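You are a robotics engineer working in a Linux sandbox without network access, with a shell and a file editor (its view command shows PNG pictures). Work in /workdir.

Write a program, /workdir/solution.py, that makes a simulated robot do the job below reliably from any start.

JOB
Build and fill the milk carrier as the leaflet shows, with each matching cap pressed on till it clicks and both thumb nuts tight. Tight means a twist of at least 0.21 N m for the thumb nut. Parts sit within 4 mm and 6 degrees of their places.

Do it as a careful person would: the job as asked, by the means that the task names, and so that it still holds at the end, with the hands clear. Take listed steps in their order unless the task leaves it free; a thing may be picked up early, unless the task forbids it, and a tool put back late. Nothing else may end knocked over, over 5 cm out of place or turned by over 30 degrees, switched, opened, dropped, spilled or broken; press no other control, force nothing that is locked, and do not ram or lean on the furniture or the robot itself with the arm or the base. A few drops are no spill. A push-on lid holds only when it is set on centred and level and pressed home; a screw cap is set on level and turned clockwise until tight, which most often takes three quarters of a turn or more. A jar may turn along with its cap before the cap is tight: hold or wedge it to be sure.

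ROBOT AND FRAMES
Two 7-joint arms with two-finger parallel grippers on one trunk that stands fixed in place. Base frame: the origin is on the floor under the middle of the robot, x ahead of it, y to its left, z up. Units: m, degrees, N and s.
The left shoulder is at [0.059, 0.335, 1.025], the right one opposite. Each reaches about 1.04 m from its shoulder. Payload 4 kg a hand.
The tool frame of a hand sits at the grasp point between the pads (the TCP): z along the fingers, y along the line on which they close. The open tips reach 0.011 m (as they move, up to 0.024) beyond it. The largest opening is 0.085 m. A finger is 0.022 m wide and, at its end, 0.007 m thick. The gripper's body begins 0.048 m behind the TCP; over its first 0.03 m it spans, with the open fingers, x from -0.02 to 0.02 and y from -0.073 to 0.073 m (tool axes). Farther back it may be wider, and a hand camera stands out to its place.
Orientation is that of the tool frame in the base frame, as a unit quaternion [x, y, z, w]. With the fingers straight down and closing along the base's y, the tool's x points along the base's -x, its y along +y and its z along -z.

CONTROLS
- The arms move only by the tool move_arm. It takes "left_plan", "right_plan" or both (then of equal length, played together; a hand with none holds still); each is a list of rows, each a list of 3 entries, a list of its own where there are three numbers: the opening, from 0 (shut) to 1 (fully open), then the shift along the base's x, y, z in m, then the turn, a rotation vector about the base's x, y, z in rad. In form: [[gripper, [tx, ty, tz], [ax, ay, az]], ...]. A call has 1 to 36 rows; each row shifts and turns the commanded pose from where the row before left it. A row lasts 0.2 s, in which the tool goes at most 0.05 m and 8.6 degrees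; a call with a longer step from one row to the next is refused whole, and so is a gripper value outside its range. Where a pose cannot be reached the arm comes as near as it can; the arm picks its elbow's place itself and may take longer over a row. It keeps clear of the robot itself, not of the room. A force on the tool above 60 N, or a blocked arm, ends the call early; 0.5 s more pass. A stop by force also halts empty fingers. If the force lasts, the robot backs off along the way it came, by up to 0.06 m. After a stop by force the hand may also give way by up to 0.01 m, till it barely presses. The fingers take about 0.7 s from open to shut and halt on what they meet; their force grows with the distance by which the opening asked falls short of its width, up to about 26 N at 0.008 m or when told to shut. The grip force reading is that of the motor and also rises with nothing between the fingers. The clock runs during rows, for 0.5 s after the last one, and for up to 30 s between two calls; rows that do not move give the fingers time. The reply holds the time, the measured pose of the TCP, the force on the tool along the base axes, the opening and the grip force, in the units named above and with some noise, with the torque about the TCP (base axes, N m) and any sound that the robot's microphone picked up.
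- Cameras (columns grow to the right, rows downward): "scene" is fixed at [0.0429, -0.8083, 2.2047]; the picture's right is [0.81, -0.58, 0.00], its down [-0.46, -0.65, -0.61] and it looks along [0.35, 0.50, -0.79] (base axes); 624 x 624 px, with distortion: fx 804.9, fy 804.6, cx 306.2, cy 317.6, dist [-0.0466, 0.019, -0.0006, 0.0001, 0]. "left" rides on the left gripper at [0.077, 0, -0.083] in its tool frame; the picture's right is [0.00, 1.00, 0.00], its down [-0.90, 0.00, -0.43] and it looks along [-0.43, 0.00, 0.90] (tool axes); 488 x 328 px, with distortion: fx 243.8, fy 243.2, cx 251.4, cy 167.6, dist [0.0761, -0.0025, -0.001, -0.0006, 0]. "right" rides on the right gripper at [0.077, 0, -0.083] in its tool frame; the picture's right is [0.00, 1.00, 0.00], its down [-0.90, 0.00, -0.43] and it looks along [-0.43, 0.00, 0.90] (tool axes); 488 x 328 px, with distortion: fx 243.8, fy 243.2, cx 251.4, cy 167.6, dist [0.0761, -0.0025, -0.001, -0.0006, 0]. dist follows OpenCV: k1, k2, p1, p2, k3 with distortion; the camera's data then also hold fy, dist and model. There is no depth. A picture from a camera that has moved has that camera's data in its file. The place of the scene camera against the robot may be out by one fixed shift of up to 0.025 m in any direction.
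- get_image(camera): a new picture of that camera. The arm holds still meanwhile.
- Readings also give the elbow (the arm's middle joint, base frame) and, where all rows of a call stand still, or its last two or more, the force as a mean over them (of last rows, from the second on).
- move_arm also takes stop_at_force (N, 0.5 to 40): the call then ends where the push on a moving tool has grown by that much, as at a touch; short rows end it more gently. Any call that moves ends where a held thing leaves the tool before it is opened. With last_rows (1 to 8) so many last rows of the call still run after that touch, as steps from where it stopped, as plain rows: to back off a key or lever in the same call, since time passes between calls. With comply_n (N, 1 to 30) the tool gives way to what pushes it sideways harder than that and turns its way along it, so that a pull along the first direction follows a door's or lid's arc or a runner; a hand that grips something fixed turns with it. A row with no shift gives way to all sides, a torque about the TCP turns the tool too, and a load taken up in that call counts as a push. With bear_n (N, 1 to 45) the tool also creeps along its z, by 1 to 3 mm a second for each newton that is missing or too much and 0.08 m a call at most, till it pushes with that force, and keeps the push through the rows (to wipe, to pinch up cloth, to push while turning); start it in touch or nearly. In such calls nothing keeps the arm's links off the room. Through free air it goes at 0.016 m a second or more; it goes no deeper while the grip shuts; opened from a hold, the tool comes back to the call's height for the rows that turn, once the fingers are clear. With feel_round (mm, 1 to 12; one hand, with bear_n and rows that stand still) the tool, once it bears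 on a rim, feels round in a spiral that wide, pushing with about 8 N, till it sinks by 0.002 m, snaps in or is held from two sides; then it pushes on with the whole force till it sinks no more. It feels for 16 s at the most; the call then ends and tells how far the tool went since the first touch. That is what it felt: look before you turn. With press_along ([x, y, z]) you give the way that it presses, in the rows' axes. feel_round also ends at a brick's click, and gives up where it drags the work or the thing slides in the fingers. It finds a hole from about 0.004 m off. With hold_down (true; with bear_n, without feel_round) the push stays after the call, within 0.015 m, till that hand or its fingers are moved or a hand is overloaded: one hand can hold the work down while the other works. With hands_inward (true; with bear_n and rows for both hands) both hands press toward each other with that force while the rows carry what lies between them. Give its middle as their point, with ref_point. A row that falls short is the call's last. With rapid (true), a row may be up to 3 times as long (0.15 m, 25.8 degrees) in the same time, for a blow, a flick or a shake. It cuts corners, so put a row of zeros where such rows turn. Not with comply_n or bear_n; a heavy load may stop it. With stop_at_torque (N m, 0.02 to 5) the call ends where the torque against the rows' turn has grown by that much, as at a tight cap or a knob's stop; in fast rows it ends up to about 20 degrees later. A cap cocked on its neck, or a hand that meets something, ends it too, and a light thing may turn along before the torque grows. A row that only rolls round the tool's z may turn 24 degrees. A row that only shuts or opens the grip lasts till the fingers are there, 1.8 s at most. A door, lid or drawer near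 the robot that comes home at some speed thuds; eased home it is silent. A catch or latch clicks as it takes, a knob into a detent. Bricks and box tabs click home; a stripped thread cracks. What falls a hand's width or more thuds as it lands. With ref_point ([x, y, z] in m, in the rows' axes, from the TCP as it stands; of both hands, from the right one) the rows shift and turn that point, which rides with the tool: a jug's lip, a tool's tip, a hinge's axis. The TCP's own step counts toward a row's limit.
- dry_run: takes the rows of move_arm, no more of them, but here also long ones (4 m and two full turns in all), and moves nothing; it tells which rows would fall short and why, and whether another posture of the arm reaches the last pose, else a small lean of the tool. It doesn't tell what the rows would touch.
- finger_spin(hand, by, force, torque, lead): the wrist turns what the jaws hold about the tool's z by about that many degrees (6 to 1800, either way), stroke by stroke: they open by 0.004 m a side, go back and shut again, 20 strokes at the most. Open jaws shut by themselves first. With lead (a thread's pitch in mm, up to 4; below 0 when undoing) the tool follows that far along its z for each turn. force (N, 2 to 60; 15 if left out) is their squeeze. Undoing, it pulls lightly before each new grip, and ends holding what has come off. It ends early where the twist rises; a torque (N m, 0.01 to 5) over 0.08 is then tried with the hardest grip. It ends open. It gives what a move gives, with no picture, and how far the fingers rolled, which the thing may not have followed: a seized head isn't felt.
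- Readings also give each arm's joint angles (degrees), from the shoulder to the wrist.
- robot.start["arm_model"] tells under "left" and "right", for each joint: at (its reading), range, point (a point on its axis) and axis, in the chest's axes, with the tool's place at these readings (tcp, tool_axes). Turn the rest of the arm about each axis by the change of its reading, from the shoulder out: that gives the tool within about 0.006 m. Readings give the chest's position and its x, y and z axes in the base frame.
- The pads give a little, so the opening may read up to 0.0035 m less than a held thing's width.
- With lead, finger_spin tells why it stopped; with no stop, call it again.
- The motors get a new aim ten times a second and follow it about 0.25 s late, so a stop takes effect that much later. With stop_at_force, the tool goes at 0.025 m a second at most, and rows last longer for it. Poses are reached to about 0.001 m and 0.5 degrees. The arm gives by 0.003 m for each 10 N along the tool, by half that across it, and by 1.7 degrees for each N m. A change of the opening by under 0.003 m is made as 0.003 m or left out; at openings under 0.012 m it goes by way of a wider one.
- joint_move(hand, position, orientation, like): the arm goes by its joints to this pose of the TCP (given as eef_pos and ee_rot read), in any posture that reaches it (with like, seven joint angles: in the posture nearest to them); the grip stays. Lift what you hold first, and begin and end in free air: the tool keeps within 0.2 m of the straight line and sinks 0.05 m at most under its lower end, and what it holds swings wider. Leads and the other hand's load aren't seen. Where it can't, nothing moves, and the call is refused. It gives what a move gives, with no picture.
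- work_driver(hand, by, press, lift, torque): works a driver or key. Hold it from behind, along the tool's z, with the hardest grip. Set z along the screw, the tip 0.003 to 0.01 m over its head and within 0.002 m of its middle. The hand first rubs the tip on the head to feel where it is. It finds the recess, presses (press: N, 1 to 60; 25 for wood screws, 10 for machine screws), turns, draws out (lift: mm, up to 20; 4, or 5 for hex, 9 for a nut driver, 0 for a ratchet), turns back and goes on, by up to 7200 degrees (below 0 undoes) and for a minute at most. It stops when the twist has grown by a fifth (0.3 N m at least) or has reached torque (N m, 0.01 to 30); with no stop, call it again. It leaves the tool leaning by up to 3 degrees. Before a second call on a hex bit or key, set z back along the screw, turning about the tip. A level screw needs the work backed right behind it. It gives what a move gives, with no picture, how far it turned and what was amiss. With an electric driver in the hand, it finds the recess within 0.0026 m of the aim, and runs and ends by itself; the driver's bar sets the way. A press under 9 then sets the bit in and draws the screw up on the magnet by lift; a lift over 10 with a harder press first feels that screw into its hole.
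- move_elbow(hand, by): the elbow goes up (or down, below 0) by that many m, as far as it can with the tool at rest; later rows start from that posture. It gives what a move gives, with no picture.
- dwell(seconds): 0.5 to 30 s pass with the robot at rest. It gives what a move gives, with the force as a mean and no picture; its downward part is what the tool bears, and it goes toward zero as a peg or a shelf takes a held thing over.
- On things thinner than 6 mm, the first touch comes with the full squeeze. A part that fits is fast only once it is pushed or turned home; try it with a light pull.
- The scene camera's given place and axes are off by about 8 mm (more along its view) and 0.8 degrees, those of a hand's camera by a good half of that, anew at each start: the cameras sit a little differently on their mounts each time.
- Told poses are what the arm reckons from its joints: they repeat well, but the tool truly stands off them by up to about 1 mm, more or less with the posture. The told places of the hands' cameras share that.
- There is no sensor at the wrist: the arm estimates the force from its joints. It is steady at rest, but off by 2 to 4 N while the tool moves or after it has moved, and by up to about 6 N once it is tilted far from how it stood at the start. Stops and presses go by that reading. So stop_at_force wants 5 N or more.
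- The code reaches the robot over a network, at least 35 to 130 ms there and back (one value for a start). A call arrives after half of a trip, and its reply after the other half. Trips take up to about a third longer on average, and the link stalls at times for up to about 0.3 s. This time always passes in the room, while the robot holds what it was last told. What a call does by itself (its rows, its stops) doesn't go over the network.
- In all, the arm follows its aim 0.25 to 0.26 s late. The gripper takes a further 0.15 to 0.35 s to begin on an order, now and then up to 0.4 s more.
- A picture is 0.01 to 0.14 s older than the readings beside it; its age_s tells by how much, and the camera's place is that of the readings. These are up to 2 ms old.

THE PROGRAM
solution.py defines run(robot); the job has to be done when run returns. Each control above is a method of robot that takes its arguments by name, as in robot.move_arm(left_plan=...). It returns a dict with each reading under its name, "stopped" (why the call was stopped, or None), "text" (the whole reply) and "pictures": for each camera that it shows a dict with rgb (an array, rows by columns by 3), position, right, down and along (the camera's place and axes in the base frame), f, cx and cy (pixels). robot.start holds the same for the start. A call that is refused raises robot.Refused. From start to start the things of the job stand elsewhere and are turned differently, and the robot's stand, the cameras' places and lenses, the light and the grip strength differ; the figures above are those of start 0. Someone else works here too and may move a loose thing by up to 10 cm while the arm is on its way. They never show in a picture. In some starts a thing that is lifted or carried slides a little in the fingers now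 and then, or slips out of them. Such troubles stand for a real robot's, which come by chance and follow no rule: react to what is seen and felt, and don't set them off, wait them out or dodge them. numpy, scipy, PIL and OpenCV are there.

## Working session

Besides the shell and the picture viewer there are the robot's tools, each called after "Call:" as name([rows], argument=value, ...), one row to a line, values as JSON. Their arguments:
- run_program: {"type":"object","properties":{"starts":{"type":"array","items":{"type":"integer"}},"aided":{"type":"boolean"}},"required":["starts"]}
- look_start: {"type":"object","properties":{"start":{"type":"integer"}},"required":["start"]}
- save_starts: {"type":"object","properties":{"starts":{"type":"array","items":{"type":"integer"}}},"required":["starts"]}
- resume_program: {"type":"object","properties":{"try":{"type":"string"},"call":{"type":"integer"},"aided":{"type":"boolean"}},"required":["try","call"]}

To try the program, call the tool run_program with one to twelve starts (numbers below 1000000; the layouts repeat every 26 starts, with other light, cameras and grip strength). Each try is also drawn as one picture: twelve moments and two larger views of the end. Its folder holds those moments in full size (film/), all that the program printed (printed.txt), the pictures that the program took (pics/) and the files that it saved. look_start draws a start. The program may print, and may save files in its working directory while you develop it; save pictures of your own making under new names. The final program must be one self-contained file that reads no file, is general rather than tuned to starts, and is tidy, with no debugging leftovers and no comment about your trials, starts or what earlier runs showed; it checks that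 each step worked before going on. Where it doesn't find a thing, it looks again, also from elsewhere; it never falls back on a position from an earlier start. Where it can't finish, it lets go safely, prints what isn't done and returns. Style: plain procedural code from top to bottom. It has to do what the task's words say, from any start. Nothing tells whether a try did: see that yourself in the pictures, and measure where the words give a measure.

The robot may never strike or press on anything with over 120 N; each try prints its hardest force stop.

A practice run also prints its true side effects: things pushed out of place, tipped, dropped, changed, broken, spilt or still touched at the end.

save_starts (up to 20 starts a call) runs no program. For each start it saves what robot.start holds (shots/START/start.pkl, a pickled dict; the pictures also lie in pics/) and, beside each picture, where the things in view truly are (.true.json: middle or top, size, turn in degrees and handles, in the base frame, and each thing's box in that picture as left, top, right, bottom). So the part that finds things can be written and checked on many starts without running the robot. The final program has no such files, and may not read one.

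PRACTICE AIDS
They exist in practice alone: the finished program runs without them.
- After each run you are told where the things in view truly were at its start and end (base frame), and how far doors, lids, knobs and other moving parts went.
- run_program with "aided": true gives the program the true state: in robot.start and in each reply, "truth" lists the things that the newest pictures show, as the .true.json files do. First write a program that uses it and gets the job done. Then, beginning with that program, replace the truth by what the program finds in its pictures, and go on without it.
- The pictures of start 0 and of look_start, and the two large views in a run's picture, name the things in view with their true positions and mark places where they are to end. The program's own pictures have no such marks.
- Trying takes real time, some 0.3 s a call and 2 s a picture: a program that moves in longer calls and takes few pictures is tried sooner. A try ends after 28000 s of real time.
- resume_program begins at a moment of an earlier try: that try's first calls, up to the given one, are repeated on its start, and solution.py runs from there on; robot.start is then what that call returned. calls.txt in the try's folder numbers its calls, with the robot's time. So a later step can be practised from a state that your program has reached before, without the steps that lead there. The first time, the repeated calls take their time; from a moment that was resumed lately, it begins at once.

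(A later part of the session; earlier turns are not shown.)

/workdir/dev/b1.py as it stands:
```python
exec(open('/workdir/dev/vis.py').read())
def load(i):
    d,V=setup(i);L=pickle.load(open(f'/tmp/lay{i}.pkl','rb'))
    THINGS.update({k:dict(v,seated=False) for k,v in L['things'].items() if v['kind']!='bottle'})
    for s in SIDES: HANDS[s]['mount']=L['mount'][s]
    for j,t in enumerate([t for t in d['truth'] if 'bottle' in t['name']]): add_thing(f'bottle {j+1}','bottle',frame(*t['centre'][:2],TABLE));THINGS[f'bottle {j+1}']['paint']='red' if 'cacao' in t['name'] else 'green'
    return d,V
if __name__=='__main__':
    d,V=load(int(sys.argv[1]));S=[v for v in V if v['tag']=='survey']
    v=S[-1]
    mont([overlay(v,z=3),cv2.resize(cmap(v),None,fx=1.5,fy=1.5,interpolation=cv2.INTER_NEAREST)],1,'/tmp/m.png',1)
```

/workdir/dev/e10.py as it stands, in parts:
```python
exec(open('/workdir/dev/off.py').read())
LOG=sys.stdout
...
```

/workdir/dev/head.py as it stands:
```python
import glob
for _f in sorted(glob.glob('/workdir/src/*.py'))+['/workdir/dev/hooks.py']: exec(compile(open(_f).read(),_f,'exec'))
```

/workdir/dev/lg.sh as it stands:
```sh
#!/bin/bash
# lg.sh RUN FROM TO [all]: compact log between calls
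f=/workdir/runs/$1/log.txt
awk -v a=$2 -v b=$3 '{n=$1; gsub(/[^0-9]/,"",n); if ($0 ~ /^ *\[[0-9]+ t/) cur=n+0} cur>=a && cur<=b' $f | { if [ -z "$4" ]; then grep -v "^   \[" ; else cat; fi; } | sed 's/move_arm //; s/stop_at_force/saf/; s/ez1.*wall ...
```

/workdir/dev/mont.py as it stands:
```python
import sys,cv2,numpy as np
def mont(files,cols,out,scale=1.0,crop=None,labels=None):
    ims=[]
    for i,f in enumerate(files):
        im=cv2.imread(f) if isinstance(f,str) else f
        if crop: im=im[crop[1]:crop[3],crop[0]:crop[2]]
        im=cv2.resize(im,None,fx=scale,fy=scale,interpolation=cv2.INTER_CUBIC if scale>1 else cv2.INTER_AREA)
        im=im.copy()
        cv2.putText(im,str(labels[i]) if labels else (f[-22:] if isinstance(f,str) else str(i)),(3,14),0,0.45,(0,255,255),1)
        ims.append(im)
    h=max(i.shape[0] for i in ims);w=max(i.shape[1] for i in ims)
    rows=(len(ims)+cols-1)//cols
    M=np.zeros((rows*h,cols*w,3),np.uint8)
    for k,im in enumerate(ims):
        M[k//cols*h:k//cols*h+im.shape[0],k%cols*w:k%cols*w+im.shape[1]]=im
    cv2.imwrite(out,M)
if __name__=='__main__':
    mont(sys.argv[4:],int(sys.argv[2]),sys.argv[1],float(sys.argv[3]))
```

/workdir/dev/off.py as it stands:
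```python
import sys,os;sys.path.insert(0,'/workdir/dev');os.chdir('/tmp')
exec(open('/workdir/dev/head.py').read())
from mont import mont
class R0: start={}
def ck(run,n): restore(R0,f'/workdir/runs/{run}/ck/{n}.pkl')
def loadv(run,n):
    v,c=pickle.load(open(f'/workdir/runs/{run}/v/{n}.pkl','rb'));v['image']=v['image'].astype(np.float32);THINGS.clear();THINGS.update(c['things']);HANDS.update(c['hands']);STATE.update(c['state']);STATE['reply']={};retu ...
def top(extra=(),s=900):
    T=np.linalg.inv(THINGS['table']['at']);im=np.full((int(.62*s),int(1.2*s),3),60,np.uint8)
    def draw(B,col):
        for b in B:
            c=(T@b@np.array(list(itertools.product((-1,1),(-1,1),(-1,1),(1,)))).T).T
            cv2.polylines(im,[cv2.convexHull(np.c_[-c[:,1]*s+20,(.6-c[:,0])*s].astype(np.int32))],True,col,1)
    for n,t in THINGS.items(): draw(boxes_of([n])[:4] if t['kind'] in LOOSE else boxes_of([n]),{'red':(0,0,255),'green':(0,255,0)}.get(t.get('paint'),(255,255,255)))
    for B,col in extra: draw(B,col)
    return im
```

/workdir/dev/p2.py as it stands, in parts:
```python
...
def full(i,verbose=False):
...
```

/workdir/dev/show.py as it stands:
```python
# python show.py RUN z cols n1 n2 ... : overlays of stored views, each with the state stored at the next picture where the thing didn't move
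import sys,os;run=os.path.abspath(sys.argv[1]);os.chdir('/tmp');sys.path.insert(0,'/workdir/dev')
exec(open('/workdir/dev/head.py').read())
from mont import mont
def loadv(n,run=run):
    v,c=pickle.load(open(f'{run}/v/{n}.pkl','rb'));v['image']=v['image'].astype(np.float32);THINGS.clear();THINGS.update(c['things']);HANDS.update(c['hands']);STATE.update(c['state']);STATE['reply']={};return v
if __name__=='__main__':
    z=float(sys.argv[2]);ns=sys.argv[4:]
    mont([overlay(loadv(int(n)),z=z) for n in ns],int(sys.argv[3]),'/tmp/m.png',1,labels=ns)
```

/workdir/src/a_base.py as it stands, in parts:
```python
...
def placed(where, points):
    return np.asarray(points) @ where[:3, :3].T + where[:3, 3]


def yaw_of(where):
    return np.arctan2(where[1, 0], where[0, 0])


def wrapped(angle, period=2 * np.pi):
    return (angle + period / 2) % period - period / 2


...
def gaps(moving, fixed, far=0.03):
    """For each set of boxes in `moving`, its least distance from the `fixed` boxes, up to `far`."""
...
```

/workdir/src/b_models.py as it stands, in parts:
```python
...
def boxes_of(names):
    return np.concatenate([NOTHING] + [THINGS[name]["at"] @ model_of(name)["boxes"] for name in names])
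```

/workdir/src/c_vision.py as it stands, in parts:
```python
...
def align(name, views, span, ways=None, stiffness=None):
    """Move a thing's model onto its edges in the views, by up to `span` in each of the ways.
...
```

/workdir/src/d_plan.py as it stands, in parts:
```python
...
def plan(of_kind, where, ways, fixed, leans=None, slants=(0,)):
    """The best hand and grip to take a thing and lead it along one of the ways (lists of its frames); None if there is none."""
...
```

View /workdir/runs/020_start15/film.png

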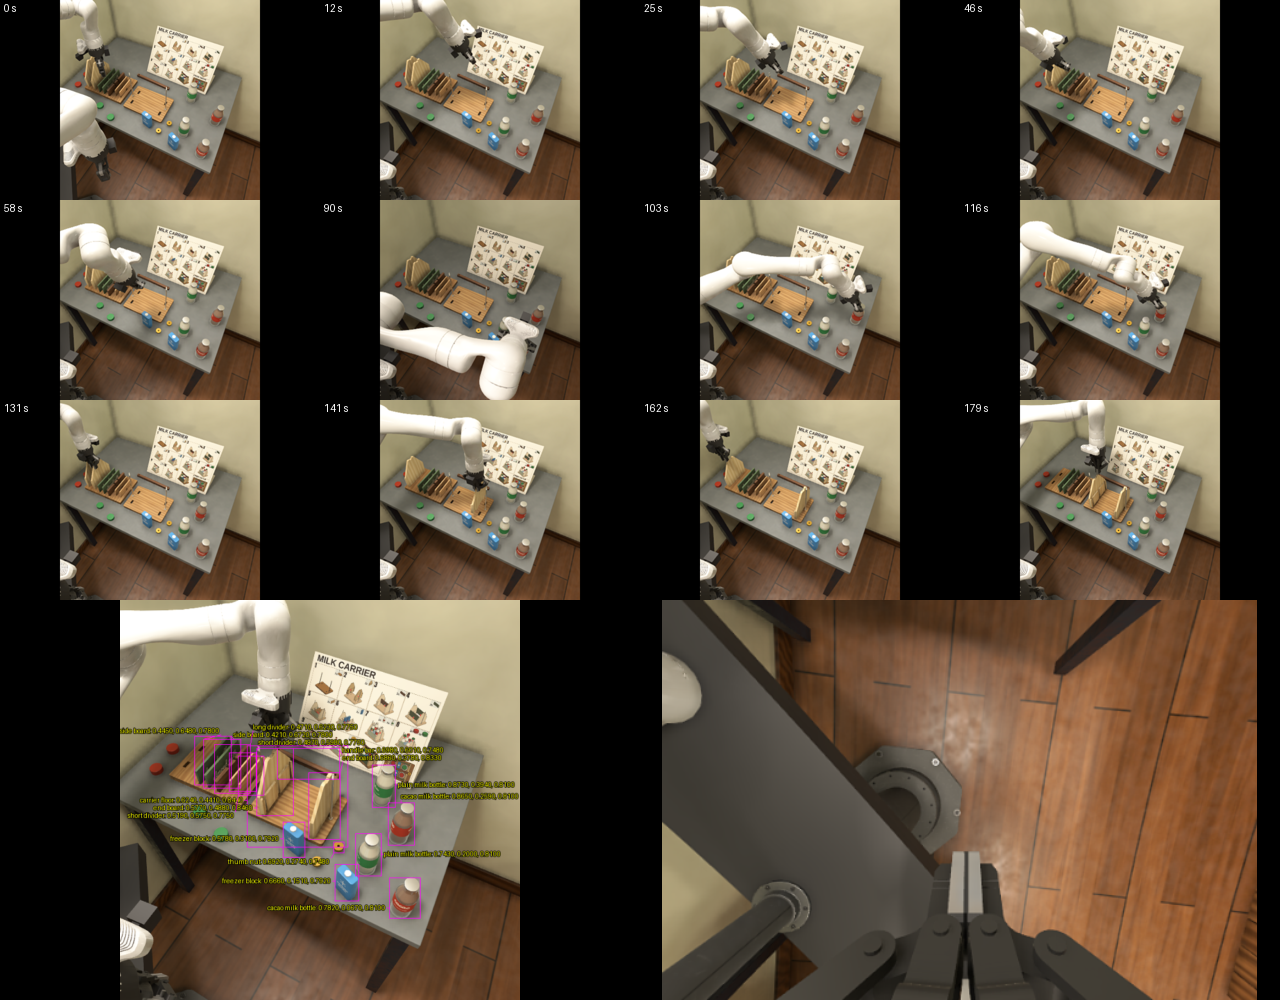

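```bash
cd /workdir && dev/lg.sh 020_start0 28 432 | grep -v "align floor\|^right\|^left\|^chest\|^heard\|took True\|CHECKPOINT\|steered" | sed 's/ rot\[[^]]*\]$//; s/grip .* to /to /' | cut -c1-110 | grep -v "share 0\.[789]" | head -150
```

```text
[35 t80 p15] search leaflet 1 [[909,78]] 6.7s
[35 t80 p15] search block 2 [[764,-276],[607,-351]] 0.8s
[35 t80 p15] search bottle 4 [[804,-159],[618,-242],[706,-207],[694,-353]] 1.4s
[35 t80 p15] search bar 1 [[827,37]] 4.9s
[35 t80 p15] search cap 4 [[546,66],[562,475],[575,224],[600,344]] 1.2s
[35 t80 p15] search nut 2 [[524,-173],[549,-106]] 0.8s
[36 t99 p15] SET ASIDE cap 1
[36 t99 p15] TAKE cap 1 right 15.9 to [523.3,-299,740]
[45 t124 p18] SLID cap 1 [0,0,6.3]
[51 t132 p19] SET ASIDE nut 2
[51 t132 p19] TAKE nut 2 left 15.9 to [526.1,400.9,740]
[61 t158 p22] align nut 2 [22] 0.004 share 0.68 d [0,0,0]
[67 t165 p23] SLIDE [604.6,23.8,756]
[84 t203 p28] SEAT end board [0,-91,0]
[84 t203 p28] TAKE end board 1 left 22.3 to [610.2,-67.6,756]
[98 t230 p31] part [0.5,-0.2,0]
[99 t231 p31] part [0.8,-0.5,0]
[103 t237 p32] SEAT end board [0,91,0]
[103 t237 p32] TAKE end board 2 left 21 to [598.7,113.8,756]
[111 t256 p34] align end board 2 [34] 0.004 share 0.63 d [1.5,0,1.7]
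[111 t256 p34] SLID end board 2 [0,0,-3.2]
[117 t263 p35] align end board 2 [35] 0.004 share 0.63 d [1.1,0,0]
[117 t263 p35] SLID end board 2 [0,0,2.3]
[122 t268 p35] part [0.6,-0.6,-0.6]
[123 t269 p35] part [0.3,-0.4,-0.8]
[127 t274 p36] SEAT long divider [0,0,0]
[127 t274 p36] TAKE long divider left 20.4 to [603.6,23.3,756]
[144 t308 p40] part [0,-0.2,0.9]
[145 t309 p40] part [0.1,-0.1,0.8]
[149 t314 p41] SEAT side board [69,0,0]
[149 t314 p41] TAKE side board 1 left 23.7 to [673.1,27.3,756]
[158 t334 p44] SLID side board 1 [0,0,-1.6]
[162 t339 p45] align side board 1 [45] 0.004 share 0.69 d [1.1,0,0]
[163 t344 p45] part [1.8,0.2,0.1]
[164 t346 p45] part [1.7,0.5,-0.6]
[168 t351 p46] SEAT side board [-69,0,0]
[168 t351 p46] TAKE side board 2 left 23.7 to [535.2,18.7,756]
[185 t382 p50] part [0,0,0.8]
[186 t383 p50] part [0.1,0.4,0.7]
[190 t388 p51] SEAT short divider [0,-18,0]
[190 t388 p51] TAKE short divider 2 left 18.7 to [606,4.7,756]
[201 t410 p54] SLID short divider 2 [0,0,-2.2]
[204 t415 p54] part [0.5,0.5,34.1]
[205 t415 p55] align short divider 2 [55] 0.004 share 0.64 d [1.1,0,0.4]
[205 t415 p55] SLID short divider 2 [0,0,-5.8]
[210 t421 p55] part [0.8,-0.1,-0.2]
[211 t422 p55] part [1.1,-0.2,-4]
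[215 t427 p56] SEAT short divider [0,18,0]
[215 t427 p56] TAKE short divider 1 left 18.7 to [602.6,40.9,756]
[225 t447 p59] part [0.1,-0.4,33.5]
[227 t451 p60] part [0.2,-0.2,0.9]
[228 t452 p60] part [0.2,-0.2,0.9]
[232 t457 p61] SEAT block [35.5,0,0]
[232 t457 p61] TAKE block 1 right 23.7 to [639.4,24.9,756]
[247 t485 p64] part [0.1,0.7,1]
[248 t487 p64] part [0.1,0.9,0.9]
[251 t490 p65] align block 1 [65] 0.003 share 1.00 d [-0.5,0.6,0]
[252 t492 p65] SEAT block [-35.5,0,0]
[252 t492 p65] TAKE block 2 right 23.4 to [568.5,20.9,756]
[262 t516 p68] part [0.8,1,0.9]
[263 t517 p68] part [0.8,1.1,0.8]
[266 t521 p69] align block 2 [69] 0.003 share 1.00 d [-0.2,0.8,0]
[267 t522 p69] SEAT bottle [35.5,50.5,0]
[267 t522 p69] TAKE bottle 3 right 22.5 to [636.8,75.7,756]
[275 t547 p71] part [0.6,-0.1,1.1]
[276 t548 p71] part [1.1,0.3,1.1]
[280 t553 p72] SEAT bottle [35.5,-50.5,0]
[280 t553 p72] TAKE bottle 4 right 23.6 to [643.3,-24.8,756]
[289 t577 p74] part [0.1,0.1,1.1]
[290 t578 p74] part [0.1,0.1,1.1]
[294 t583 p75] SEAT bottle [-35.5,50.5,0]
[294 t583 p75] TAKE bottle 1 right 22.7 to [565.8,71.7,756]
[304 t606 p77] part [-0.4,-0.2,1.4]
[305 t608 p77] part [0.3,0.1,1.4]
[309 t613 p78] SEAT bottle [-35.5,-50.5,0]
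[309 t613 p78] TAKE bottle 2 right 23.3 to [571.5,-29.3,756]
[318 t637 p80] part [0.2,-0.3,0.8]
[319 t638 p80] part [0.3,-0.4,0.8]
[323 t643 p81] SEAT cap [0,0,128]
[323 t643 p81] TAKE cap 2 left 16.5 to [566.7,69.6,884]
[338 t673 p84] part [0.6,0.4,2.1]
[339 t675 p84] part [1.6,1.8,-8.7]
[339 t675 p84] p_force: 0
[343 t680 p85] SEAT cap [0,0,128]
[343 t680 p85] TAKE cap 4 left 16.9 to [572.9,-30.5,884]
[354 t705 p88] part [0.6,0.1,1.9]
[355 t707 p88] part [3.2,0.4,-4.2]
[355 t707 p88] 
[359 t713 p89] SEAT cap [0,0,128]
[359 t713 p89] TAKE cap 1 right 15.8 to [636.1,74.8,884]
[373 t737 p92] part [0.5,0.8,1.8]
[374 t739 p92] part [2.2,0,-6.3]
[374 t739 p92] right_joint angles: [19,60.3,-43.6,45.7,34.3,73.2,15]
[378 t744 p93] SEAT cap [0,0,128]
[378 t744 p93] TAKE cap 3 left 16.7 to [643.9,-24.6,884]
[390 t767 p96] part [0.8,-0.9,1.8]
[391 t769 p96] part [1.5,-0.9,-9]
[391 t769 p96] _force: 0.1
[394 t772 p97] align cap 3 [97] 0.003 share 0.61 d [-0.4,0.4,0]
[395 t774 p97] SEAT bar [0,0,160]
[395 t774 p97] SET ASIDE bar 1
[395 t774 p97] TAKE bar 1 right 6 to [703.7,-219.8,740]
[404 t794 p99] took False
[404 t794 p99] TAKE bar 1 right 6 to [703.7,-219.8,740]
[408 t803 p101] align bar 1 [101] 0.003 share 0.33 d [0.3,-3.1,0]
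[408 t803 p101] align bar 1 [101] 0.012 share 0.34 d [-1.9,4,0]
[408 t803 p101] FIND AGAIN bar 1
[411 t811 p102] search bar 2 [[846,38]] 0.8s
[411 t811 p102] took False
[411 t811 p102] TAKE bar 1 right 4.3 to [703.7,-219.8,740]
[420 t831 p104] took False
[420 t831 p104] TAKE bar 1 right 4.3 to [703.7,-219.8,740]
[424 t840 p106] align bar 1 [106] 0.003 share 0.08 d [-0.2,3.9,0]
[424 t840 p106] took False
[424 t840 p106] TAKE bar 1 right 0 to [703.7,-219.8,740]
[432 t855 p108] took False
[432 t855 p108] Traceback (most recent call last):
  File "/workdir/dev/hooks.py",line 80,in guarded
    try: f(*a);return True
         ~^^^^
  File "/workdir/src/g_build.py",line 139,in build
    seat_part(*step)
    ~~~~~~~~~^^^^^^^
  File "/workdir/dev/hooks.py",line 51,in g
    r=f(*a,**k)
  File "/workdir/src/g_build.py",line 110,in seat_part
    set_aside(name,THINGS["floor"]["at"])
    ~~~~~~~~~^^^^^^^^^^^^^^^^^^^^^^^^^^^^^
  File "/workdir/dev/hooks.py",line 51,in g
    r=f(*a,**k)
  File "/workdir/src/f_handle.py",line 155,in set_aside
    raise Trouble(f"the {of_kind} could not be moved to a better place")
<run_path>.Trouble: the bar could not be moved to a better place
```

```bash
cd /workdir && dev/lg.sh 020_start0 395 412 a | cut -c1-200; dev/lg.sh 020_start0 36 51 a | sed -n 3,22p;  dev/lg.sh 020_start0 338 392 a | grep -B1 -A0 "part \[" | grep "^   "; python dev/show.py runs/020_start0 1.0 3 18 98 99 101 54 55
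```

```text
[395 t774 p97] CHECKPOINT 395 seated cap
[395 t774 p97] SEAT bar [0,0,160] rot[0,0,90]
[395 t774 p97] SET ASIDE bar 1
[395 t774 p97] TAKE bar 1 right 6 grip [-6.3,9.5,35.2] rot[154.8,4.3,20.4] to [703.7,-219.8,740] rot[0,0,29.8]
   [396 t782] left 10 {} pos[421.4,221.7,1099.3] F[0.7,0.5,-1.3] op54 j7 1.2   
   [397 t785] right 13 {} pos[802.2,19.8,940.6] F[2.2,2.2,0.5] op24.8 j7 57   
   [399 t787] right 4 {} pos[801.3,20.1,810.3] F[0.3,1.5,0.5] op24.8 j7 51   
[400 t787 p99] align bar 1 [99] 0.003 share 0.83 d [0.8,0.6,0] rot[0,0,-0.1]
   [401 t790] right 10 {'saf': 8} pos[817.2,31.4,775.3] F[0.2,0.8,0.8] op24.8 j7 54.2   
   [402 t791] right 2 {} pos[817.8,31.4,778.7] F[0.6,0.3,4.2] op0 j7 54   
   [403 t793] right 2 {} pos[817,30.7,775.1] F[2,2.7,0.5] op24.8 j7 54.3   
   [404 t794] right 5 {} pos[801.3,19.9,810.6] F[1.3,1.5,-0.8] op24.8 j7 50.8   
[404 t794 p99] took False
[404 t794 p99] TAKE bar 1 right 6 grip [-6.3,9.5,35.2] rot[154.8,4.3,20.4] to [703.7,-219.8,740] rot[0,0,29.8]
   [405 t801] right 4 {} pos[801.3,20.4,941.5] F[0.1,1.1,0.5] op24.8 j7 57.1   
   [407 t803] right 4 {} pos[801.6,20.4,810] F[0.4,2.4,1.8] op24.8 j7 50.8   
[408 t803 p101] align bar 1 [101] 0.003 share 0.33 d [0.3,-3.1,0] rot[0,0,0.4]
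[408 t803 p101] align bar 1 [101] 0.012 share 0.34 d [-1.9,4,0] rot[0,0,0.4]
[408 t803 p101] FIND AGAIN bar 1
   [409 t808] right 22 {} pos[434.7,-302.6,1100.2] F[0,1.4,1.2] op24.8 j7 2.6   
   [410 t811] left 11 {} pos[793.1,50.4,941.3] F[-0.9,1.2,-1.3] op0 j7 0.9   
[411 t811 p102] search bar 2 [[846,38]] 0.8s
[411 t811 p102] took False
[411 t811 p102] TAKE bar 1 right 4.3 grip [-46.3,9.5,35.2] rot[154.8,4.3,20.4] to [703.7,-219.8,740] rot[0,0,29.8]
   [412 t818] left 11 {} pos[421.6,222.1,1100.1] F[-0.5,1,-2.3] op0 j7 1.2   
[36 t99 p15] TAKE cap 1 right 15.9 grip [-1.4,-1.4,26.3] rot[-164.4,-68.1,-7.2] to [523.3,-299,740] rot[0,0,-45.2]
   [37 t109] right 11 {} pos[542.6,61.1,934.2] F[-1.7,-0.3,0] op54 j7 -15.8   
   [39 t112] right 4 {} pos[541.5,62.6,806.2] F[-0.1,-0.1,-1] op54 j7 -21.3   
[40 t112 p17] align cap 1 [17] 0.003 share 0.76 d [0.1,0.2,0] rot[0,0,0]
   [41 t114] right 10 {'saf': 8} pos[544.2,64.8,766.3] F[-2,0.3,2.1] op54 j7 -22   
   [42 t116] right 2 {} pos[543.8,64.5,766.5] F[-0.2,-1.8,-0.4] op40.5 j7 -22.5   
   [43 t118] right 3 {'saf': 20} pos[543.8,64,778.5] F[-1.3,0.3,-0.8] op40.5 j7 -22   
[43 t118 p17] took True
   [44 t124] right 28 {} pos[520.6,-298.4,791.6] F[-0.2,0.2,0.6] op40 j7 -40.9   
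[45 t124 p18] align cap 1 [18] 0.004 share 0.89 d [-0.3,-0.3,-0.6] rot[0.1,-0.1,0]
[45 t124 p18] SLID cap 1 [0,0,6.3] rot[0,0,0]
   [46 t126] right 5 {'saf': 8} pos[521.3,-298.7,767.7] F[-0.3,-1.6,0.8] op40 j7 -42.7   
   [47 t128] right 5 {'saf': 8} pos[521.2,-298.6,763.6] F[0.6,-0.2,0.4] op40 j7 -43.1  stopped in row 5 
   [48 t129] right 2 {} pos[521.2,-298.6,763.6] F[0.9,-0.3,0.1] op54 j7 -43.1   
   [49 t130] right 5 {} pos[517.2,-298.8,803.5] F[-0.4,0.9,-2] op54 j7 -39.4   
[50 t130 p19] align cap 1 [19] 0.003 share 0.76 d [-0.6,-0.9,0] rot[0,0,0]
[51 t132 p19] CHECKPOINT 51 aside
[51 t132 p19] SET ASIDE nut 2
[51 t132 p19] TAKE nut 2 left 15.9 grip [-1.5,1.5,27.5] rot[164.4,-68.1,7.2] to [526.1,400.9,740] rot[0,0,59.8]
   [338 t673] left 8 {'saf': 8} pos[565.3,70.7,912.6] F[-1.7,0.9,4.3] op40 j7 58.7   
   [339 t675] left 7 {'saf': 35} pos[566.4,69.6,901.8] F[-5.7,2.4,21.6] op40 j7 58.8   {'heard': 'snap'}
   [354 t705] left 7 {'saf': 8} pos[572.6,-28.8,912.6] F[-1.3,1.2,4.5] op39.6 j7 21.3   
   [355 t707] left 7 {'saf': 35} pos[574,-30.4,906.5] F[-5.2,2,23.6] op39.6 j7 21.4   {'heard': 'snap'}
   [373 t737] right 8 {'saf': 8} pos[634.7,72.3,912.9] F[-0.9,0.8,5.3] op40 j7 15.5   
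   [374 t739] right 7 {'saf': 35} pos[636,73.2,904.7] F[-3.9,-1.3,22.3] op39.6 j7 15   {'heard': 'snap'}
   [390 t767] left 7 {'saf': 8} pos[643.3,-24.2,912.3] F[-3,0.7,2.6] op40 j7 39.9   
   [391 t769] left 7 {'saf': 35} pos[643.5,-24.6,901.5] F[-4.5,0.3,16.5] op40 j7 39.9   {'heard': 'snap'}
```

View /tmp/m.png

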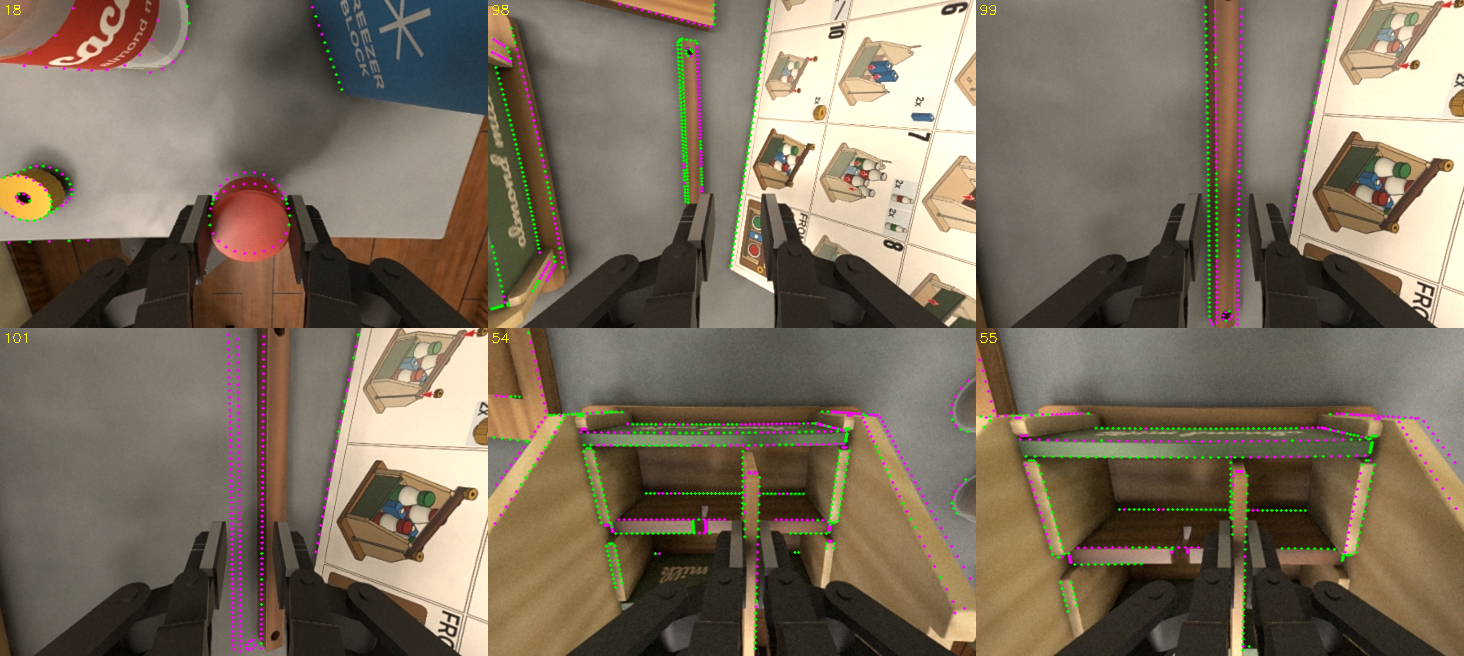

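```bash
cd /workdir && cat dev/feas.py | head -20; cat dev/data.py; ls shots | tr '\n' ' '; python - <<'E'
import json,glob
f=sorted(glob.glob('/workdir/runs/020_start8/pics/*.true.json'))
print(len(f), f[-1:] )
t=json.load(open(glob.glob('/workdir/shots/8/pics/*scene.true.json')[0]))
print(t if isinstance(t,dict) and len(str(t))<600 else str(t)[:900])
E
ls runs/020_start8 runs/020_start8/pics | head -20
```

```text
from b1 import *
import copy
def setup2(i):
    d,V=load(i)
    for h in SIDES:
        a=azimuth(h,HANDS[h]['home']);p=HANDS[h]['shoulder']+0.38*np.array([np.cos(a),np.sin(a),0])
        HANDS[h]['aim']=np.array([p[0],p[1],1.1,a,0,-15*DEG])
def desc(p):
    if not p: return '--'
    g=p['grip'];lean=np.arcsin(np.clip(g[2,0],-1,1))/DEG
    return f"{p['side'][0]}{lean:.0f}/{p['merit']*1000:.0f}"
def simulate(i,dx,dy=0,dyaw=0):
    setup2(i)
    T=THINGS['table']['at'];f=THINGS['floor']['at']
    h=yaw_of(T)
    if dx is not None:
        loc=np.linalg.inv(T)@f
        f=THINGS['floor']['at']=T@frame(dx,loc[1,3]+dy,0.016,dyaw*DEG)
    stash={n:THINGS.pop(n) for n in list(THINGS) if THINGS[n]['kind'] in LOOSE and gaps(boxes_of([n])[None],boxes_of(['floor']))[0]<0.012}
    out=[f'moved {len(stash)} rackgap {gaps(boxes_of(["floor"])[None],boxes_of(["rack"]))[0]*1000:.0f}']
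import pickle,glob,json,numpy as np
def dataset(i):
    f=sorted(glob.glob(f'/workdir/runs/01[123]_start{34 if i==8 else i}/data.pkl'))[-1]
    d=pickle.load(open(f,'rb'));d['truth']=json.load(open(f'/workdir/shots/{i}/pics/000_scene.true.json'))['things']
    return d
0 1 10 11 12 13 14 15 16 17 18 19 2 20 21 22 23 24 25 3 4 5 6 7 8 9 0 []
{'time_s': 0.0, 'things': [{'name': 'carrier floor', 'centre': [0.405, -0.589, 0.844], 'size': [0.248, 0.176, 0.209], 'yaw': -135.0, 'tilt': 0, 'foot_top_z': [0.74, 0.949], 'box': [216, 178, 374, 365]}, {'name': 'end board', 'centre': [0.706, -0.318, 0.835], 'size': [0.016, 0.166, 0.178], 'yaw': -137.0, 'tilt': 0, 'foot_top_z': [0.746, 0.924], 'box': [140, 89, 183, 179]}, {'name': 'side board', 'centre': [0.639, -0.38, 0.78], 'size': [0.171, 0.008, 0.07], 'yaw': -47.0, 'tilt': 0, 'foot_top_z': [0.745, 0.815], 'box': [162, 168, 195, 205]}, {'name': 'short divider', 'centre': [0.561, -0.451, 0.775], 'size': [0.006, 0.128, 0.06], 'yaw': -137.0, 'tilt': 0, 'foot_top_z': [0.745, 0.805], 'box': [201, 188, 260, 233]}, {'name': 'freezer block', 'centre': [0.111, -0.663, 0.792], 'size': [0.026, 0.054, 0.104], 'yaw': -4.0, 'tilt': 0, 'foot_top_z': [0.74, 0.844], 'box': [296, 415, 336, 461]}, {'nam
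runs/020_start8:
calls.txt
ck
film
film.png
log.txt
pics
printed.txt
solution.py
v

runs/020_start8/pics:
000_left.json
000_left.png
000_right.json
000_right.png
000_scene.json
000_scene.png
005_right.json
005_right.png
```

```bash
cd /workdir && cat dev/b1.py; cat > dev/e11.py <<'E'
from b1 import *
GRIPS['bar']=(0.017,0.004,0.003,np.arange(-0.08,0.081,0.02),LEANS,0.012)
for i in range(26):
    d,V=load(i)
    STATE['sides']=SIDES
    bar=[n for n in THINGS if THINGS[n]['kind']=='bar'][0];w=THINGS[bar]['at']
    T=np.linalg.inv(THINGS['table']['at']);loc=T@w
    fixed=boxes_of(['table','leaflet','rack'])
    res=None
    for s in (0,4,8,12,16):
        p=plan('bar',w,[[w]],fixed,slants=(s,-s) if s else (0,))
        if p: res=(s,p['side'],r3(p['grip'][0,3]*1000,0),round(p['merit']*1000));break
    print(i,r3(loc[:2,3],2),round(wrapped(yaw_of(loc),np.pi)/DEG),'d',[round(np.linalg.norm(w[:2,3]-HANDS[h]['shoulder'][:2]),2) for h in SIDES],'leaf',round(gaps(boxes_of([bar])[None],boxes_of(['leaflet']),0.3)[0],3),'floor',round(gaps(boxes_of([bar])[None],boxes_of(['floor'])[:1],0.3)[0],3),res)
E
cd dev && OMP_NUM_THREADS=1 python e11.py 2>&1 | sed 's/np.float64//g' | tail -27
```

```text
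exec(open('/workdir/dev/vis.py').read())
def load(i):
    d,V=setup(i);L=pickle.load(open(f'/tmp/lay{i}.pkl','rb'))
    THINGS.update({k:dict(v,seated=False) for k,v in L['things'].items() if v['kind']!='bottle'})
    for s in SIDES: HANDS[s]['mount']=L['mount'][s]
    for j,t in enumerate([t for t in d['truth'] if 'bottle' in t['name']]): add_thing(f'bottle {j+1}','bottle',frame(*t['centre'][:2],TABLE));THINGS[f'bottle {j+1}']['paint']='red' if 'cacao' in t['name'] else 'green'
    return d,V
if __name__=='__main__':
    d,V=load(int(sys.argv[1]));S=[v for v in V if v['tag']=='survey']
    v=S[-1]
    mont([overlay(v,z=3),cv2.resize(cmap(v),None,fx=1.5,fy=1.5,interpolation=cv2.INTER_NEAREST)],1,'/tmp/m.png',1)
Traceback (most recent call last):
  File "/workdir/dev/e11.py", line 12, in <module>
    if p: res=(s,p['side'],r3(p['grip'][0,3]*1000,0),round(p['merit']*1000));break
                           ^^
NameError: name 'r3' is not defined
```

```bash
cd /workdir && sed -i '1a r3=lambda x,n=1:np.round(np.asarray(x,float),n).tolist()' dev/e11.py && cd dev && OMP_NUM_THREADS=1 python e11.py 2>&1 | sed 's/np.float64//g' | tail -27
```

```text
0 [0.34, -0.54] -89 d [(0.82), (0.86)] leaf 0.049 floor 0.026 (8, 'left', 92.0, -2)
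1 [0.38, -0.59] 88 d [(0.89), (0.85)] leaf 0.048 floor 0.048 (16, 'right', -88.0, -1)
2 [0.4, -0.58] 87 d [(0.93), (0.85)] leaf 0.041 floor 0.068 (16, 'right', -88.0, -4)
3 [0.37, -0.54] 83 d [(0.87), (0.85)] leaf 0.029 floor 0.021 (8, 'right', -94.0, -1)
4 [0.36, -0.58] -85 d [(0.87), (0.85)] leaf 0.062 floor 0.039 (12, 'left', 94.0, -1)
5 [0.38, -0.61] 90 d [(0.87), (0.87)] leaf 0.031 floor 0.064 None
6 [0.35, -0.43] -85 d [(0.8), (0.89)] leaf 0.074 floor 0.034 (8, 'left', 90.0, 6)
7 [0.37, -0.59] -84 d [(0.91), (0.83)] leaf 0.05 floor 0.032 (12, 'left', 97.0, -4)
8 [0.37, -0.68] 89 d [(1.17), (0.58)] leaf 0.024 floor 0.056 (0, 'right', 2.0, 14)
9 [0.37, -0.53] -83 d [(0.84), (0.88)] leaf 0.069 floor 0.062 (8, 'left', 94.0, -2)
10 [0.38, -0.59] 89 d [(0.91), (0.83)] leaf 0.043 floor 0.059 (16, 'right', -86.0, 4)
11 [0.36, -0.55] -77 d [(0.84), (0.86)] leaf 0.035 floor 0.022 (0, 'left', 97.0, 5)
12 [0.35, -0.54] -84 d [(1.13), (0.61)] leaf 0.036 floor 0.022 (0, 'right', -2.0, 14)
13 [0.38, -0.55] -90 d [(0.9), (0.85)] leaf 0.064 floor 0.059 (16, 'right', -88.0, -4)
14 [0.35, -0.57] 77 d [(0.88), (0.82)] leaf 0.039 floor 0.018 (0, 'right', -97.0, 5)
15 [0.38, -0.5] 86 d [(0.69), (1.13)] leaf 0.056 floor 0.061 (0, 'left', 2.0, 14)
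16 [0.34, -0.66] -88 d [(0.92), (0.78)] leaf 0.031 floor 0.021 (12, 'right', -6.0, 9)
17 [0.32, -0.56] -88 d [(0.8), (0.85)] leaf 0.1 floor 0.03 (4, 'left', 54.0, 1)
18 [0.4, -0.62] 89 d [(0.95), (0.85)] leaf 0.054 floor 0.108 None
19 [0.39, -0.56] -89 d [(1.14), (0.6)] leaf 0.06 floor 0.066 (0, 'right', -2.0, 14)
20 [0.35, -0.56] -81 d [(0.84), (0.85)] leaf 0.048 floor 0.016 (4, 'left', 97.0, 4)
21 [0.37, -0.57] 83 d [(0.82), (0.91)] leaf 0.061 floor 0.021 (12, 'right', -97.0, -1)
22 [0.37, -0.45] 87 d [(1.14), (0.65)] leaf 0.058 floor 0.053 (0, 'right', -2.0, 14)
23 [0.39, -0.59] 79 d [(1.15), (0.59)] leaf 0.053 floor 0.028 (0, 'right', -2.0, 14)
24 [0.36, -0.57] -88 d [(0.84), (0.86)] leaf 0.067 floor 0.021 (12, 'left', 90.0, 0)
25 [0.37, -0.47] 83 d [(1.09), (0.6)] leaf 0.06 floor 0.045 (0, 'right', -2.0, 15)
```

```bash
cd /workdir && cat > dev/slid.py <<'E'
# slid.py RUN... : true offset of held things from the model (tool-ish axes: along camera side, closing, up), per view
import sys;args=sys.argv[1:];exec(open('/workdir/dev/off.py').read())
KEY={'end board':'end b','side board':'side b','long divider':'long','short divider':'short','block':'block','bottle':'bottle','bar':'bar','nut':'nut','cap':'cap','floor':'floor'}
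CEN={'end board':[0,0.003,0.077],'side board':[0,0,0.035],'long divider':[0,0,0.03],'short divider':[0,0,0.03],'block':[0,0,0.052],'bottle':[0,0,0.07],'bar':[0,0,0.008],'nut':[0,0,0.008],'cap':[0,0,0.0075]}
def true_off(name,v):
    k=THINGS[name]['kind'];c=placed(THINGS[name]['at'],CEN[k])
    ts=[t for t in STATE.get('truth',[]) if KEY[k] in t['name']]
    if not ts: return None
    t=min(ts,key=lambda t:np.linalg.norm(t['centre']-c));d=t['centre']-c
    if np.linalg.norm(d)>0.04: return None
    y=v['tool'][:3,1];x=np.cross([0,0,1],y)*np.sign(np.cross([0,0,1],y)@v['tool'][:3,0])
    return np.array([d@x,d@y,d[2]])*1000,t['tilt']
def held_views(run):
    ns=sorted(int(f[:-4]) for f in os.listdir(f'/workdir/runs/{run}/v'))
    for n in ns:
        v=loadv(run,n)
        if v['camera'] in SIDES and HANDS[v['camera']]['holds']: yield n,v,HANDS[v['camera']]['holds']
if __name__=='__main__':
  for run in args:
    out=[];last=None;g0=None
    for n,v,name in held_views(run):
        s=v['camera']
        if last!=(name,n-1): g0=HANDS[s]['grip'].copy()
        last=(name,n)
        THINGS[name]['at']=v['tool']@g0;o=true_off(name,v)
        if o is not None: out.append(f"{n}:{name[:5]} {r3(o[0],0)}{' T'+str(o[1]) if o[1] else ''}".replace('.0','').replace('-0,','0,').replace('-0]',' 0]').replace(', ',','))
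    print(run,'; '.join(out))
E
OMP_NUM_THREADS=1 python dev/slid.py 020_start0 020_start8 020_start15
```

```text
020_start0 22:nut 2 [0,0,0] T1; 30:end b [0,-1, 0]; 31:end b [0,0,1]; 34:end b [1,0, 0]; 35:end b [1,0,1]; 39:long  [1,1,0]; 40:long  [1,1, 0]; 44:side  [-4,0,0]; 45:side  [-4,0,1]; 49:side  [0,0, 0]; 50:side  [0,1, 0]; 54:short [-2,-1,0]; 55:short [-3,0,1]; 59:short [0,0, 0]; 60:short [0,0,0]; 64:block [-1,-1, 0]; 68:block [-1,-1,0]; 71:bottl [0,0,0]; 74:bottl [0,-1,0]; 77:bottl [-1,0, 0]; 80:bottl [0,0,0]
020_start8 14:end b [0,0,0]; 15:end b [0,-1,0]; 18:end b [7,0,-7] T7; 19:end b [6,1,-7] T7; 23:long  [0,0,0]; 24:long  [0,-1,-1]; 28:side  [0,0, 0]; 29:side  [0,0, 0]; 33:side  [1,0,1]; 34:side  [1,1, 0]; 38:short [0,0,-1]; 39:short [0,0, 0]; 43:short [-1,-1,0] T1; 44:short [-1,0, 0] T1; 48:block [0,0,0]; 52:block [0,0,0]; 55:bottl [0,-1,0]; 58:bottl [0,0, 0]; 61:bottl [0,-1, 0]; 64:bottl [0,0,0]; 84:bar 1 [0,0,0]; 95:nut 2 [1,0,-3]; 99:nut 2 [-1,0,1] T1
020_start15 16:bottl [0,0, 0]; 19:end b [0,0,0]; 20:end b [0,0, 0]
```

```bash
cd /workdir && dev/lg.sh 020_start8 58 78 a | grep -v "align floor" | cut -c1-130; cat > dev/e12.py <<'E'
import sys;runs=sys.argv[1:];exec(open('/workdir/dev/slid.py').read().split("if __name__")[0])
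rows=[]
for run in runs:
    last=None
    for n,v,name in held_views(run):
        s=v['camera']
        if last!=(name,n-1): g0=HANDS[s]['grip'].copy()
        last=(name,n)
        before=THINGS[name]['at']=v['tool']@g0;o=true_off(name,v)
        (across, closing, _, middle)=np.linalg.inv(g0)[:3].T
        down, turn = np.eye(6)[2], np.concatenate([np.cross(middle, closing), closing]) / 0.06
        sh,sig=align(name,[v],0.004,np.array([down,turn,[*across,0,0,0]]),np.full(3,100.))
        o2=true_off(name,v);d=np.linalg.inv(before)@THINGS[name]['at']
        pitch=Rotation.from_matrix(d[:3,:3]).as_rotvec()@closing/DEG
        rows.append((THINGS[name]['kind'],f"{run[-2:]}/{n} {sh:.2f} sig{r3(sig*1000)} p{pitch:.1f} left{r3(o2[0][[0,2]]) if o2 else ''} was{r3(o[0][[0,2]],0) if o else ''}"))
for k,t in sorted(rows,key=lambda r:r[0]): print(k[:5],t.replace(', ',','))
E
OMP_NUM_THREADS=1 python dev/e12.py 020_start0 020_start8 020_start15
```

```text
   [58 t136] right 6 {} pos[478.3,-561.3,961.6] F[-2.8,-1,-1.4] op9.9 j7 -17.1   
[59 t136 p18] align end board 2 [18] 0.004 share 0.75 d [1.2,0,0] rot[0,-0.4,0]
[59 t136 p18] SLID end board 2 [0,0,-2.7] rot[0,0,0]
   [60 t138] right 1 {'saf': 8} pos[478.5,-561.2,964.5] F[-2.6,-0.8,-2.4] op9.9 j7 -17.1   
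[60 t138 p18] steered [0,-0.2,0.1] rot[0.1,0,0.1]
   [61 t140] right 9 {'saf': 8} pos[492.5,-549.4,941.3] F[-1.8,-1.6,-1.2] op9.9 j7 -20.4  stopped in row 9 
[62 t140 p19] align end board 2 [19] 0.004 share 0.51 d [-2.9,0,-0.1] rot[0,0.9,0]
   [63 t142] right 2 {'saf': 8} pos[490.9,-548.8,940.6] F[-2.6,-1.7,-2.2] op9.9 j7 -19.9  stopped in row 2 
[63 t142 p19] steered [0.8,1.9,4.4] rot[0.1,-0.3,0]
   [64 t144] right 7 {'saf': 8} pos[491.2,-550.7,939.2] F[-2.4,-1.6,-2.5] op9.9 j7 -19.8  stopped in row 4 
[64 t144 p19] part [-1.6,2.7,19.8] rot[-0.1,0,0]
   [65 t144] right 1 {} pos[490.8,-550,942.1] F[-2.5,-2.1,-3.5] op9.9 j7 -19.8   
   [66 t145] right 1 {'saf': 8} pos[491.7,-547.6,941.3] F[-2.6,-2,-3.1] op9.9 j7 -20.1   
[66 t145 p19] steered [0.2,0.1,0.1] rot[-0.1,0,0]
   [67 t147] right 7 {'saf': 14} pos[494.7,-550.7,935.7] F[-2,-2.3,-3.2] op9.9 j7 -20.1  stopped in row 5 
[67 t147 p19] part [-5.6,0.3,16] rot[0,0.6,0]
   [68 t148] right 1 {} pos[494.9,-551.2,939.5] F[-2.2,-2.2,-4] op9.9 j7 -20.1   
   [69 t149] right 2 {'saf': 8} pos[492.6,-546.6,937.1] F[-1.7,-2.9,-3] op9.9 j7 -20.3   
   [70 t149] right 1 {'saf': 8} pos[492.6,-547.1,937] F[-1.7,-2.9,-3] op9.9 j7 -20.2   
   [71 t150] right 1 {'saf': 8} pos[492.8,-548.6,937.6] F[-1.5,-2.6,-3] op9.9 j7 -20.1   
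   [72 t151] right 1 {'saf': 8} pos[492.5,-547,937.4] F[-1.6,-3.1,-2.8] op9.9 j7 -20.2   
[72 t151 p19] steered [0.2,-0.3,0] rot[0.1,0,0.1]
   [73 t153] right 6 {'saf': 14} pos[493.2,-548.1,920.5] F[-0.2,-4.2,3.4] op9.9 j7 -20.2   
[73 t153 p19] part [-0.7,0,1.2] rot[0.1,-0.1,0]
   [74 t154] right 3 {'saf': 10} pos[493.3,-548,920.4] F[-2,-3.1,12] op9.9 j7 -20.2   
[74 t154 p19] part [-1.2,-0.6,1] rot[-0.1,0,0.1]
   [75 t156] right 2 {} pos[493.3,-548,920.4] F[-1.4,-2.8,0.2] op19.7 j7 -20.2   
   [76 t158] right 5 {} pos[490.9,-545.7,953.3] F[-0.6,-2.7,-1.5] op19.7 j7 -20   
[77 t158 p20] align end board 2 [20] 0.003 share 0.87 d [0.1,0.2,0] rot[0,0,0.2]
[78 t159 p20] CHECKPOINT 78 seated end board
[78 t159 p20] SEAT long divider [0,0,0] rot[0,0,90]
[78 t159 p20] TAKE long divider right 19.8 grip [-4.2,0,65.7] rot[179.3,0,15.7] to [404.8,-589.1,756] rot[0,0,-134.9]
bar t8/84 0.80 sig[0.7,0.5,5.0] p-0.2 left[0.8,3.0] was[0.0,0.0]
block t0/64 0.93 sig[0.4,0.2,0.3] p0.0 left[-1.3,-1.0] was[-1.0,-0.0]
block t0/68 0.93 sig[0.4,0.2,0.3] p-0.0 left[-1.1,-0.3] was[-1.0,0.0]
block t8/48 0.57 sig[0.3,0.2,0.3] p1.9 left[-5.4,-2.9] was[-0.0,0.0]
block t8/52 0.48 sig[0.3,0.3,0.5] p-0.0 left[0.3,0.3] was[0.0,0.0]
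bottl t0/71 0.81 sig[0.3,0.1,0.2] p0.3 left[-0.4,-0.3] was[-0.0,0.0]
bottl t0/74 0.78 sig[0.3,0.1,0.2] p0.3 left[-0.1,0.2] was[0.0,0.0]
bottl t0/77 0.83 sig[0.3,0.1,0.2] p0.4 left[-0.8,-0.4] was[-1.0,-0.0]
bottl t0/80 0.93 sig[0.3,0.1,0.2] p0.2 left[-0.6,-0.5] was[-0.0,0.0]
bottl t8/55 0.88 sig[0.3,0.1,0.2] p0.1 left[-0.9,-0.6] was[-0.0,0.0]
bottl t8/58 0.95 sig[0.3,0.1,0.2] p-0.3 left[-0.4,-1.4] was[0.0,-0.0]
bottl t8/61 0.92 sig[0.2,0.1,0.2] p0.2 left[-0.2,-1.2] was[0.0,-0.0]
bottl t8/64 0.96 sig[0.2,0.1,0.2] p-0.1 left[0.2,-0.5] was[0.0,0.0]
bottl 15/16 0.88 sig[0.8,4.8,0.7] p-0.5 left[0.5,-0.1] was[-0.0,-0.0]
cap t0/18 0.82 sig[0.3,0.5,0.2] p0.1 left was
cap t0/84 0.90 sig[0.3,0.5,0.2] p-0.7 left was
cap t0/88 0.82 sig[0.3,0.5,0.2] p-0.8 left was
cap t0/92 0.91 sig[0.3,0.6,0.2] p-1.0 left was
cap t0/96 0.87 sig[0.3,0.5,0.2] p-0.7 left was
cap t8/68 0.87 sig[0.3,0.5,0.2] p-0.7 left was
cap t8/72 0.87 sig[0.3,0.5,0.2] p-0.4 left was
cap t8/76 0.92 sig[0.3,0.5,0.2] p-1.0 left was
cap t8/80 0.92 sig[0.3,0.5,0.2] p-0.1 left was
end b t0/30 0.74 sig[0.2,0.1,0.1] p0.1 left[-0.1,-0.1] was[-0.0,-0.0]
end b t0/31 0.77 sig[0.2,0.1,0.1] p-0.5 left[0.8,1.1] was[-0.0,1.0]
end b t0/34 0.61 sig[0.2,0.1,0.1] p0.5 left[-0.0,0.7] was[1.0,-0.0]
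end b t0/35 0.64 sig[0.2,0.1,0.1] p0.5 left[0.3,1.6] was[1.0,1.0]
end b t8/14 0.89 sig[0.2,0.1,0.1] p-0.5 left[0.4,0.3] was[-0.0,0.0]
end b t8/15 0.92 sig[0.2,0.1,0.1] p-0.4 left[0.5,0.2] was[0.0,0.0]
end b t8/18 0.75 sig[0.4,0.3,0.5] p-0.8 left[7.9,-4.9] was[7.0,-7.0]
end b t8/19 0.59 sig[0.4,0.3,0.5] p-1.0 left[7.9,-11.2] was[6.0,-7.0]
end b 15/19 0.87 sig[0.2,0.1,0.1] p-0.6 left[0.3,0.5] was[-0.0,0.0]
end b 15/20 0.90 sig[0.2,0.1,0.1] p-0.6 left[0.5,0.4] was[-0.0,-0.0]
long  t0/39 0.84 sig[0.2,0.3,0.1] p1.0 left[0.5,1.9] was[1.0,0.0]
long  t0/40 0.85 sig[0.2,0.3,0.1] p1.1 left[0.5,1.4] was[1.0,-0.0]
long  t8/23 0.88 sig[0.2,0.3,0.1] p0.7 left[0.3,1.5] was[0.0,0.0]
long  t8/24 0.90 sig[0.2,0.3,0.1] p1.4 left[0.1,0.9] was[0.0,-1.0]
nut t0/22 0.68 sig[0.4,0.9,0.3] p-5.3 left[2.9,3.5] was[0.0,0.0]
nut t8/88 0.78 sig[0.4,0.7,0.3] p-0.3 left was
nut t8/89 0.84 sig[0.4,0.6,0.3] p1.3 left was
nut t8/90 0.78 sig[0.4,0.6,0.3] p2.0 left was
nut t8/91 0.70 sig[0.5,0.7,0.3] p0.7 left was
nut t8/95 0.77 sig[0.6,0.6,0.5] p-1.2 left[1.1,0.7] was[1.0,-3.0]
nut t8/99 0.78 sig[0.4,0.8,0.3] p-1.4 left[0.8,1.4] was[-1.0,1.0]
nut t8/100 0.08 sig[4.3,4.8,2.9] p-1.2 left was
short t0/54 0.81 sig[0.7,0.4,0.2] p-0.2 left[-3.6,2.8] was[-2.0,0.0]
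short t0/55 0.91 sig[0.6,1.1,0.2] p1.4 left[-6.2,2.2] was[-3.0,1.0]
short t0/59 0.78 sig[0.3,0.4,0.5] p2.8 left[1.3,-0.2] was[0.0,-0.0]
short t0/60 0.80 sig[0.4,0.5,0.8] p3.8 left[2.1,0.5] was[0.0,0.0]
short t8/38 0.89 sig[0.2,0.6,0.3] p-0.7 left[0.5,-0.1] was[0.0,-1.0]
short t8/39 0.86 sig[0.2,0.6,0.3] p-0.4 left[0.6,0.1] was[0.0,-0.0]
short t8/43 0.75 sig[0.7,0.3,0.3] p-0.8 left[-0.3,-1.6] was[-1.0,0.0]
short t8/44 0.75 sig[0.7,1.0,0.3] p-0.9 left[-0.4,-2.6] was[-1.0,-0.0]
side  t0/44 0.81 sig[0.5,0.6,0.1] p2.0 left[-0.7,2.6] was[-4.0,0.0]
side  t0/45 0.83 sig[0.5,0.6,0.2] p1.0 left[-0.1,2.6] was[-4.0,1.0]
side  t0/49 0.82 sig[0.5,0.6,0.2] p1.6 left[-0.6,1.1] was[-0.0,-0.0]
side  t0/50 0.74 sig[0.6,0.7,0.2] p1.9 left[-0.7,2.9] was[0.0,-0.0]
side  t8/28 0.81 sig[0.8,0.9,0.3] p-3.9 left[0.5,5.0] was[-0.0,-0.0]
side  t8/29 0.85 sig[0.7,0.8,0.2] p0.3 left[-0.4,0.3] was[-0.0,-0.0]
side  t8/33 0.75 sig[0.7,0.9,0.2] p-0.0 left[1.1,0.6] was[1.0,1.0]
side  t8/34 0.83 sig[0.7,0.8,0.2] p0.1 left[0.3,0.5] was[1.0,-0.0]
```

```bash
cd /workdir && cat > dev/raw.py <<'E'
# raw.py zoom cols x0 x1 y0 y1 RUN/n ... : raw crops of stored views
import sys;a=sys.argv[1:];exec(open('/workdir/dev/off.py').read())
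z=float(a[0]);x0,x1,y0,y1=map(int,a[2:6]);ims=[]
for s in a[6:]:
    r,n=s.split('/');v=loadv(r,int(n));ims.append(cv2.resize(np.clip(v['image'][y0:y1,x0:x1,::-1]*1.3,0,255).astype(np.uint8),None,fx=z,fy=z,interpolation=cv2.INTER_CUBIC))
mont(ims,int(a[1]),'/tmp/m.png',1,labels=[s.split('start')[1] for s in a[6:]])
E
python dev/raw.py 1.5 8 190 310 0 328 020_start8/14 020_start8/18 020_start8/19 020_start8/23 020_start8/28 020_start0/44 020_start8/38 020_start0/54 020_start0/30 020_start0/34 020_start0/39 020_start0/49 020_start0/59 020_start8/48 020_start8/84 020_start8/55
```

```text
(no output)
```

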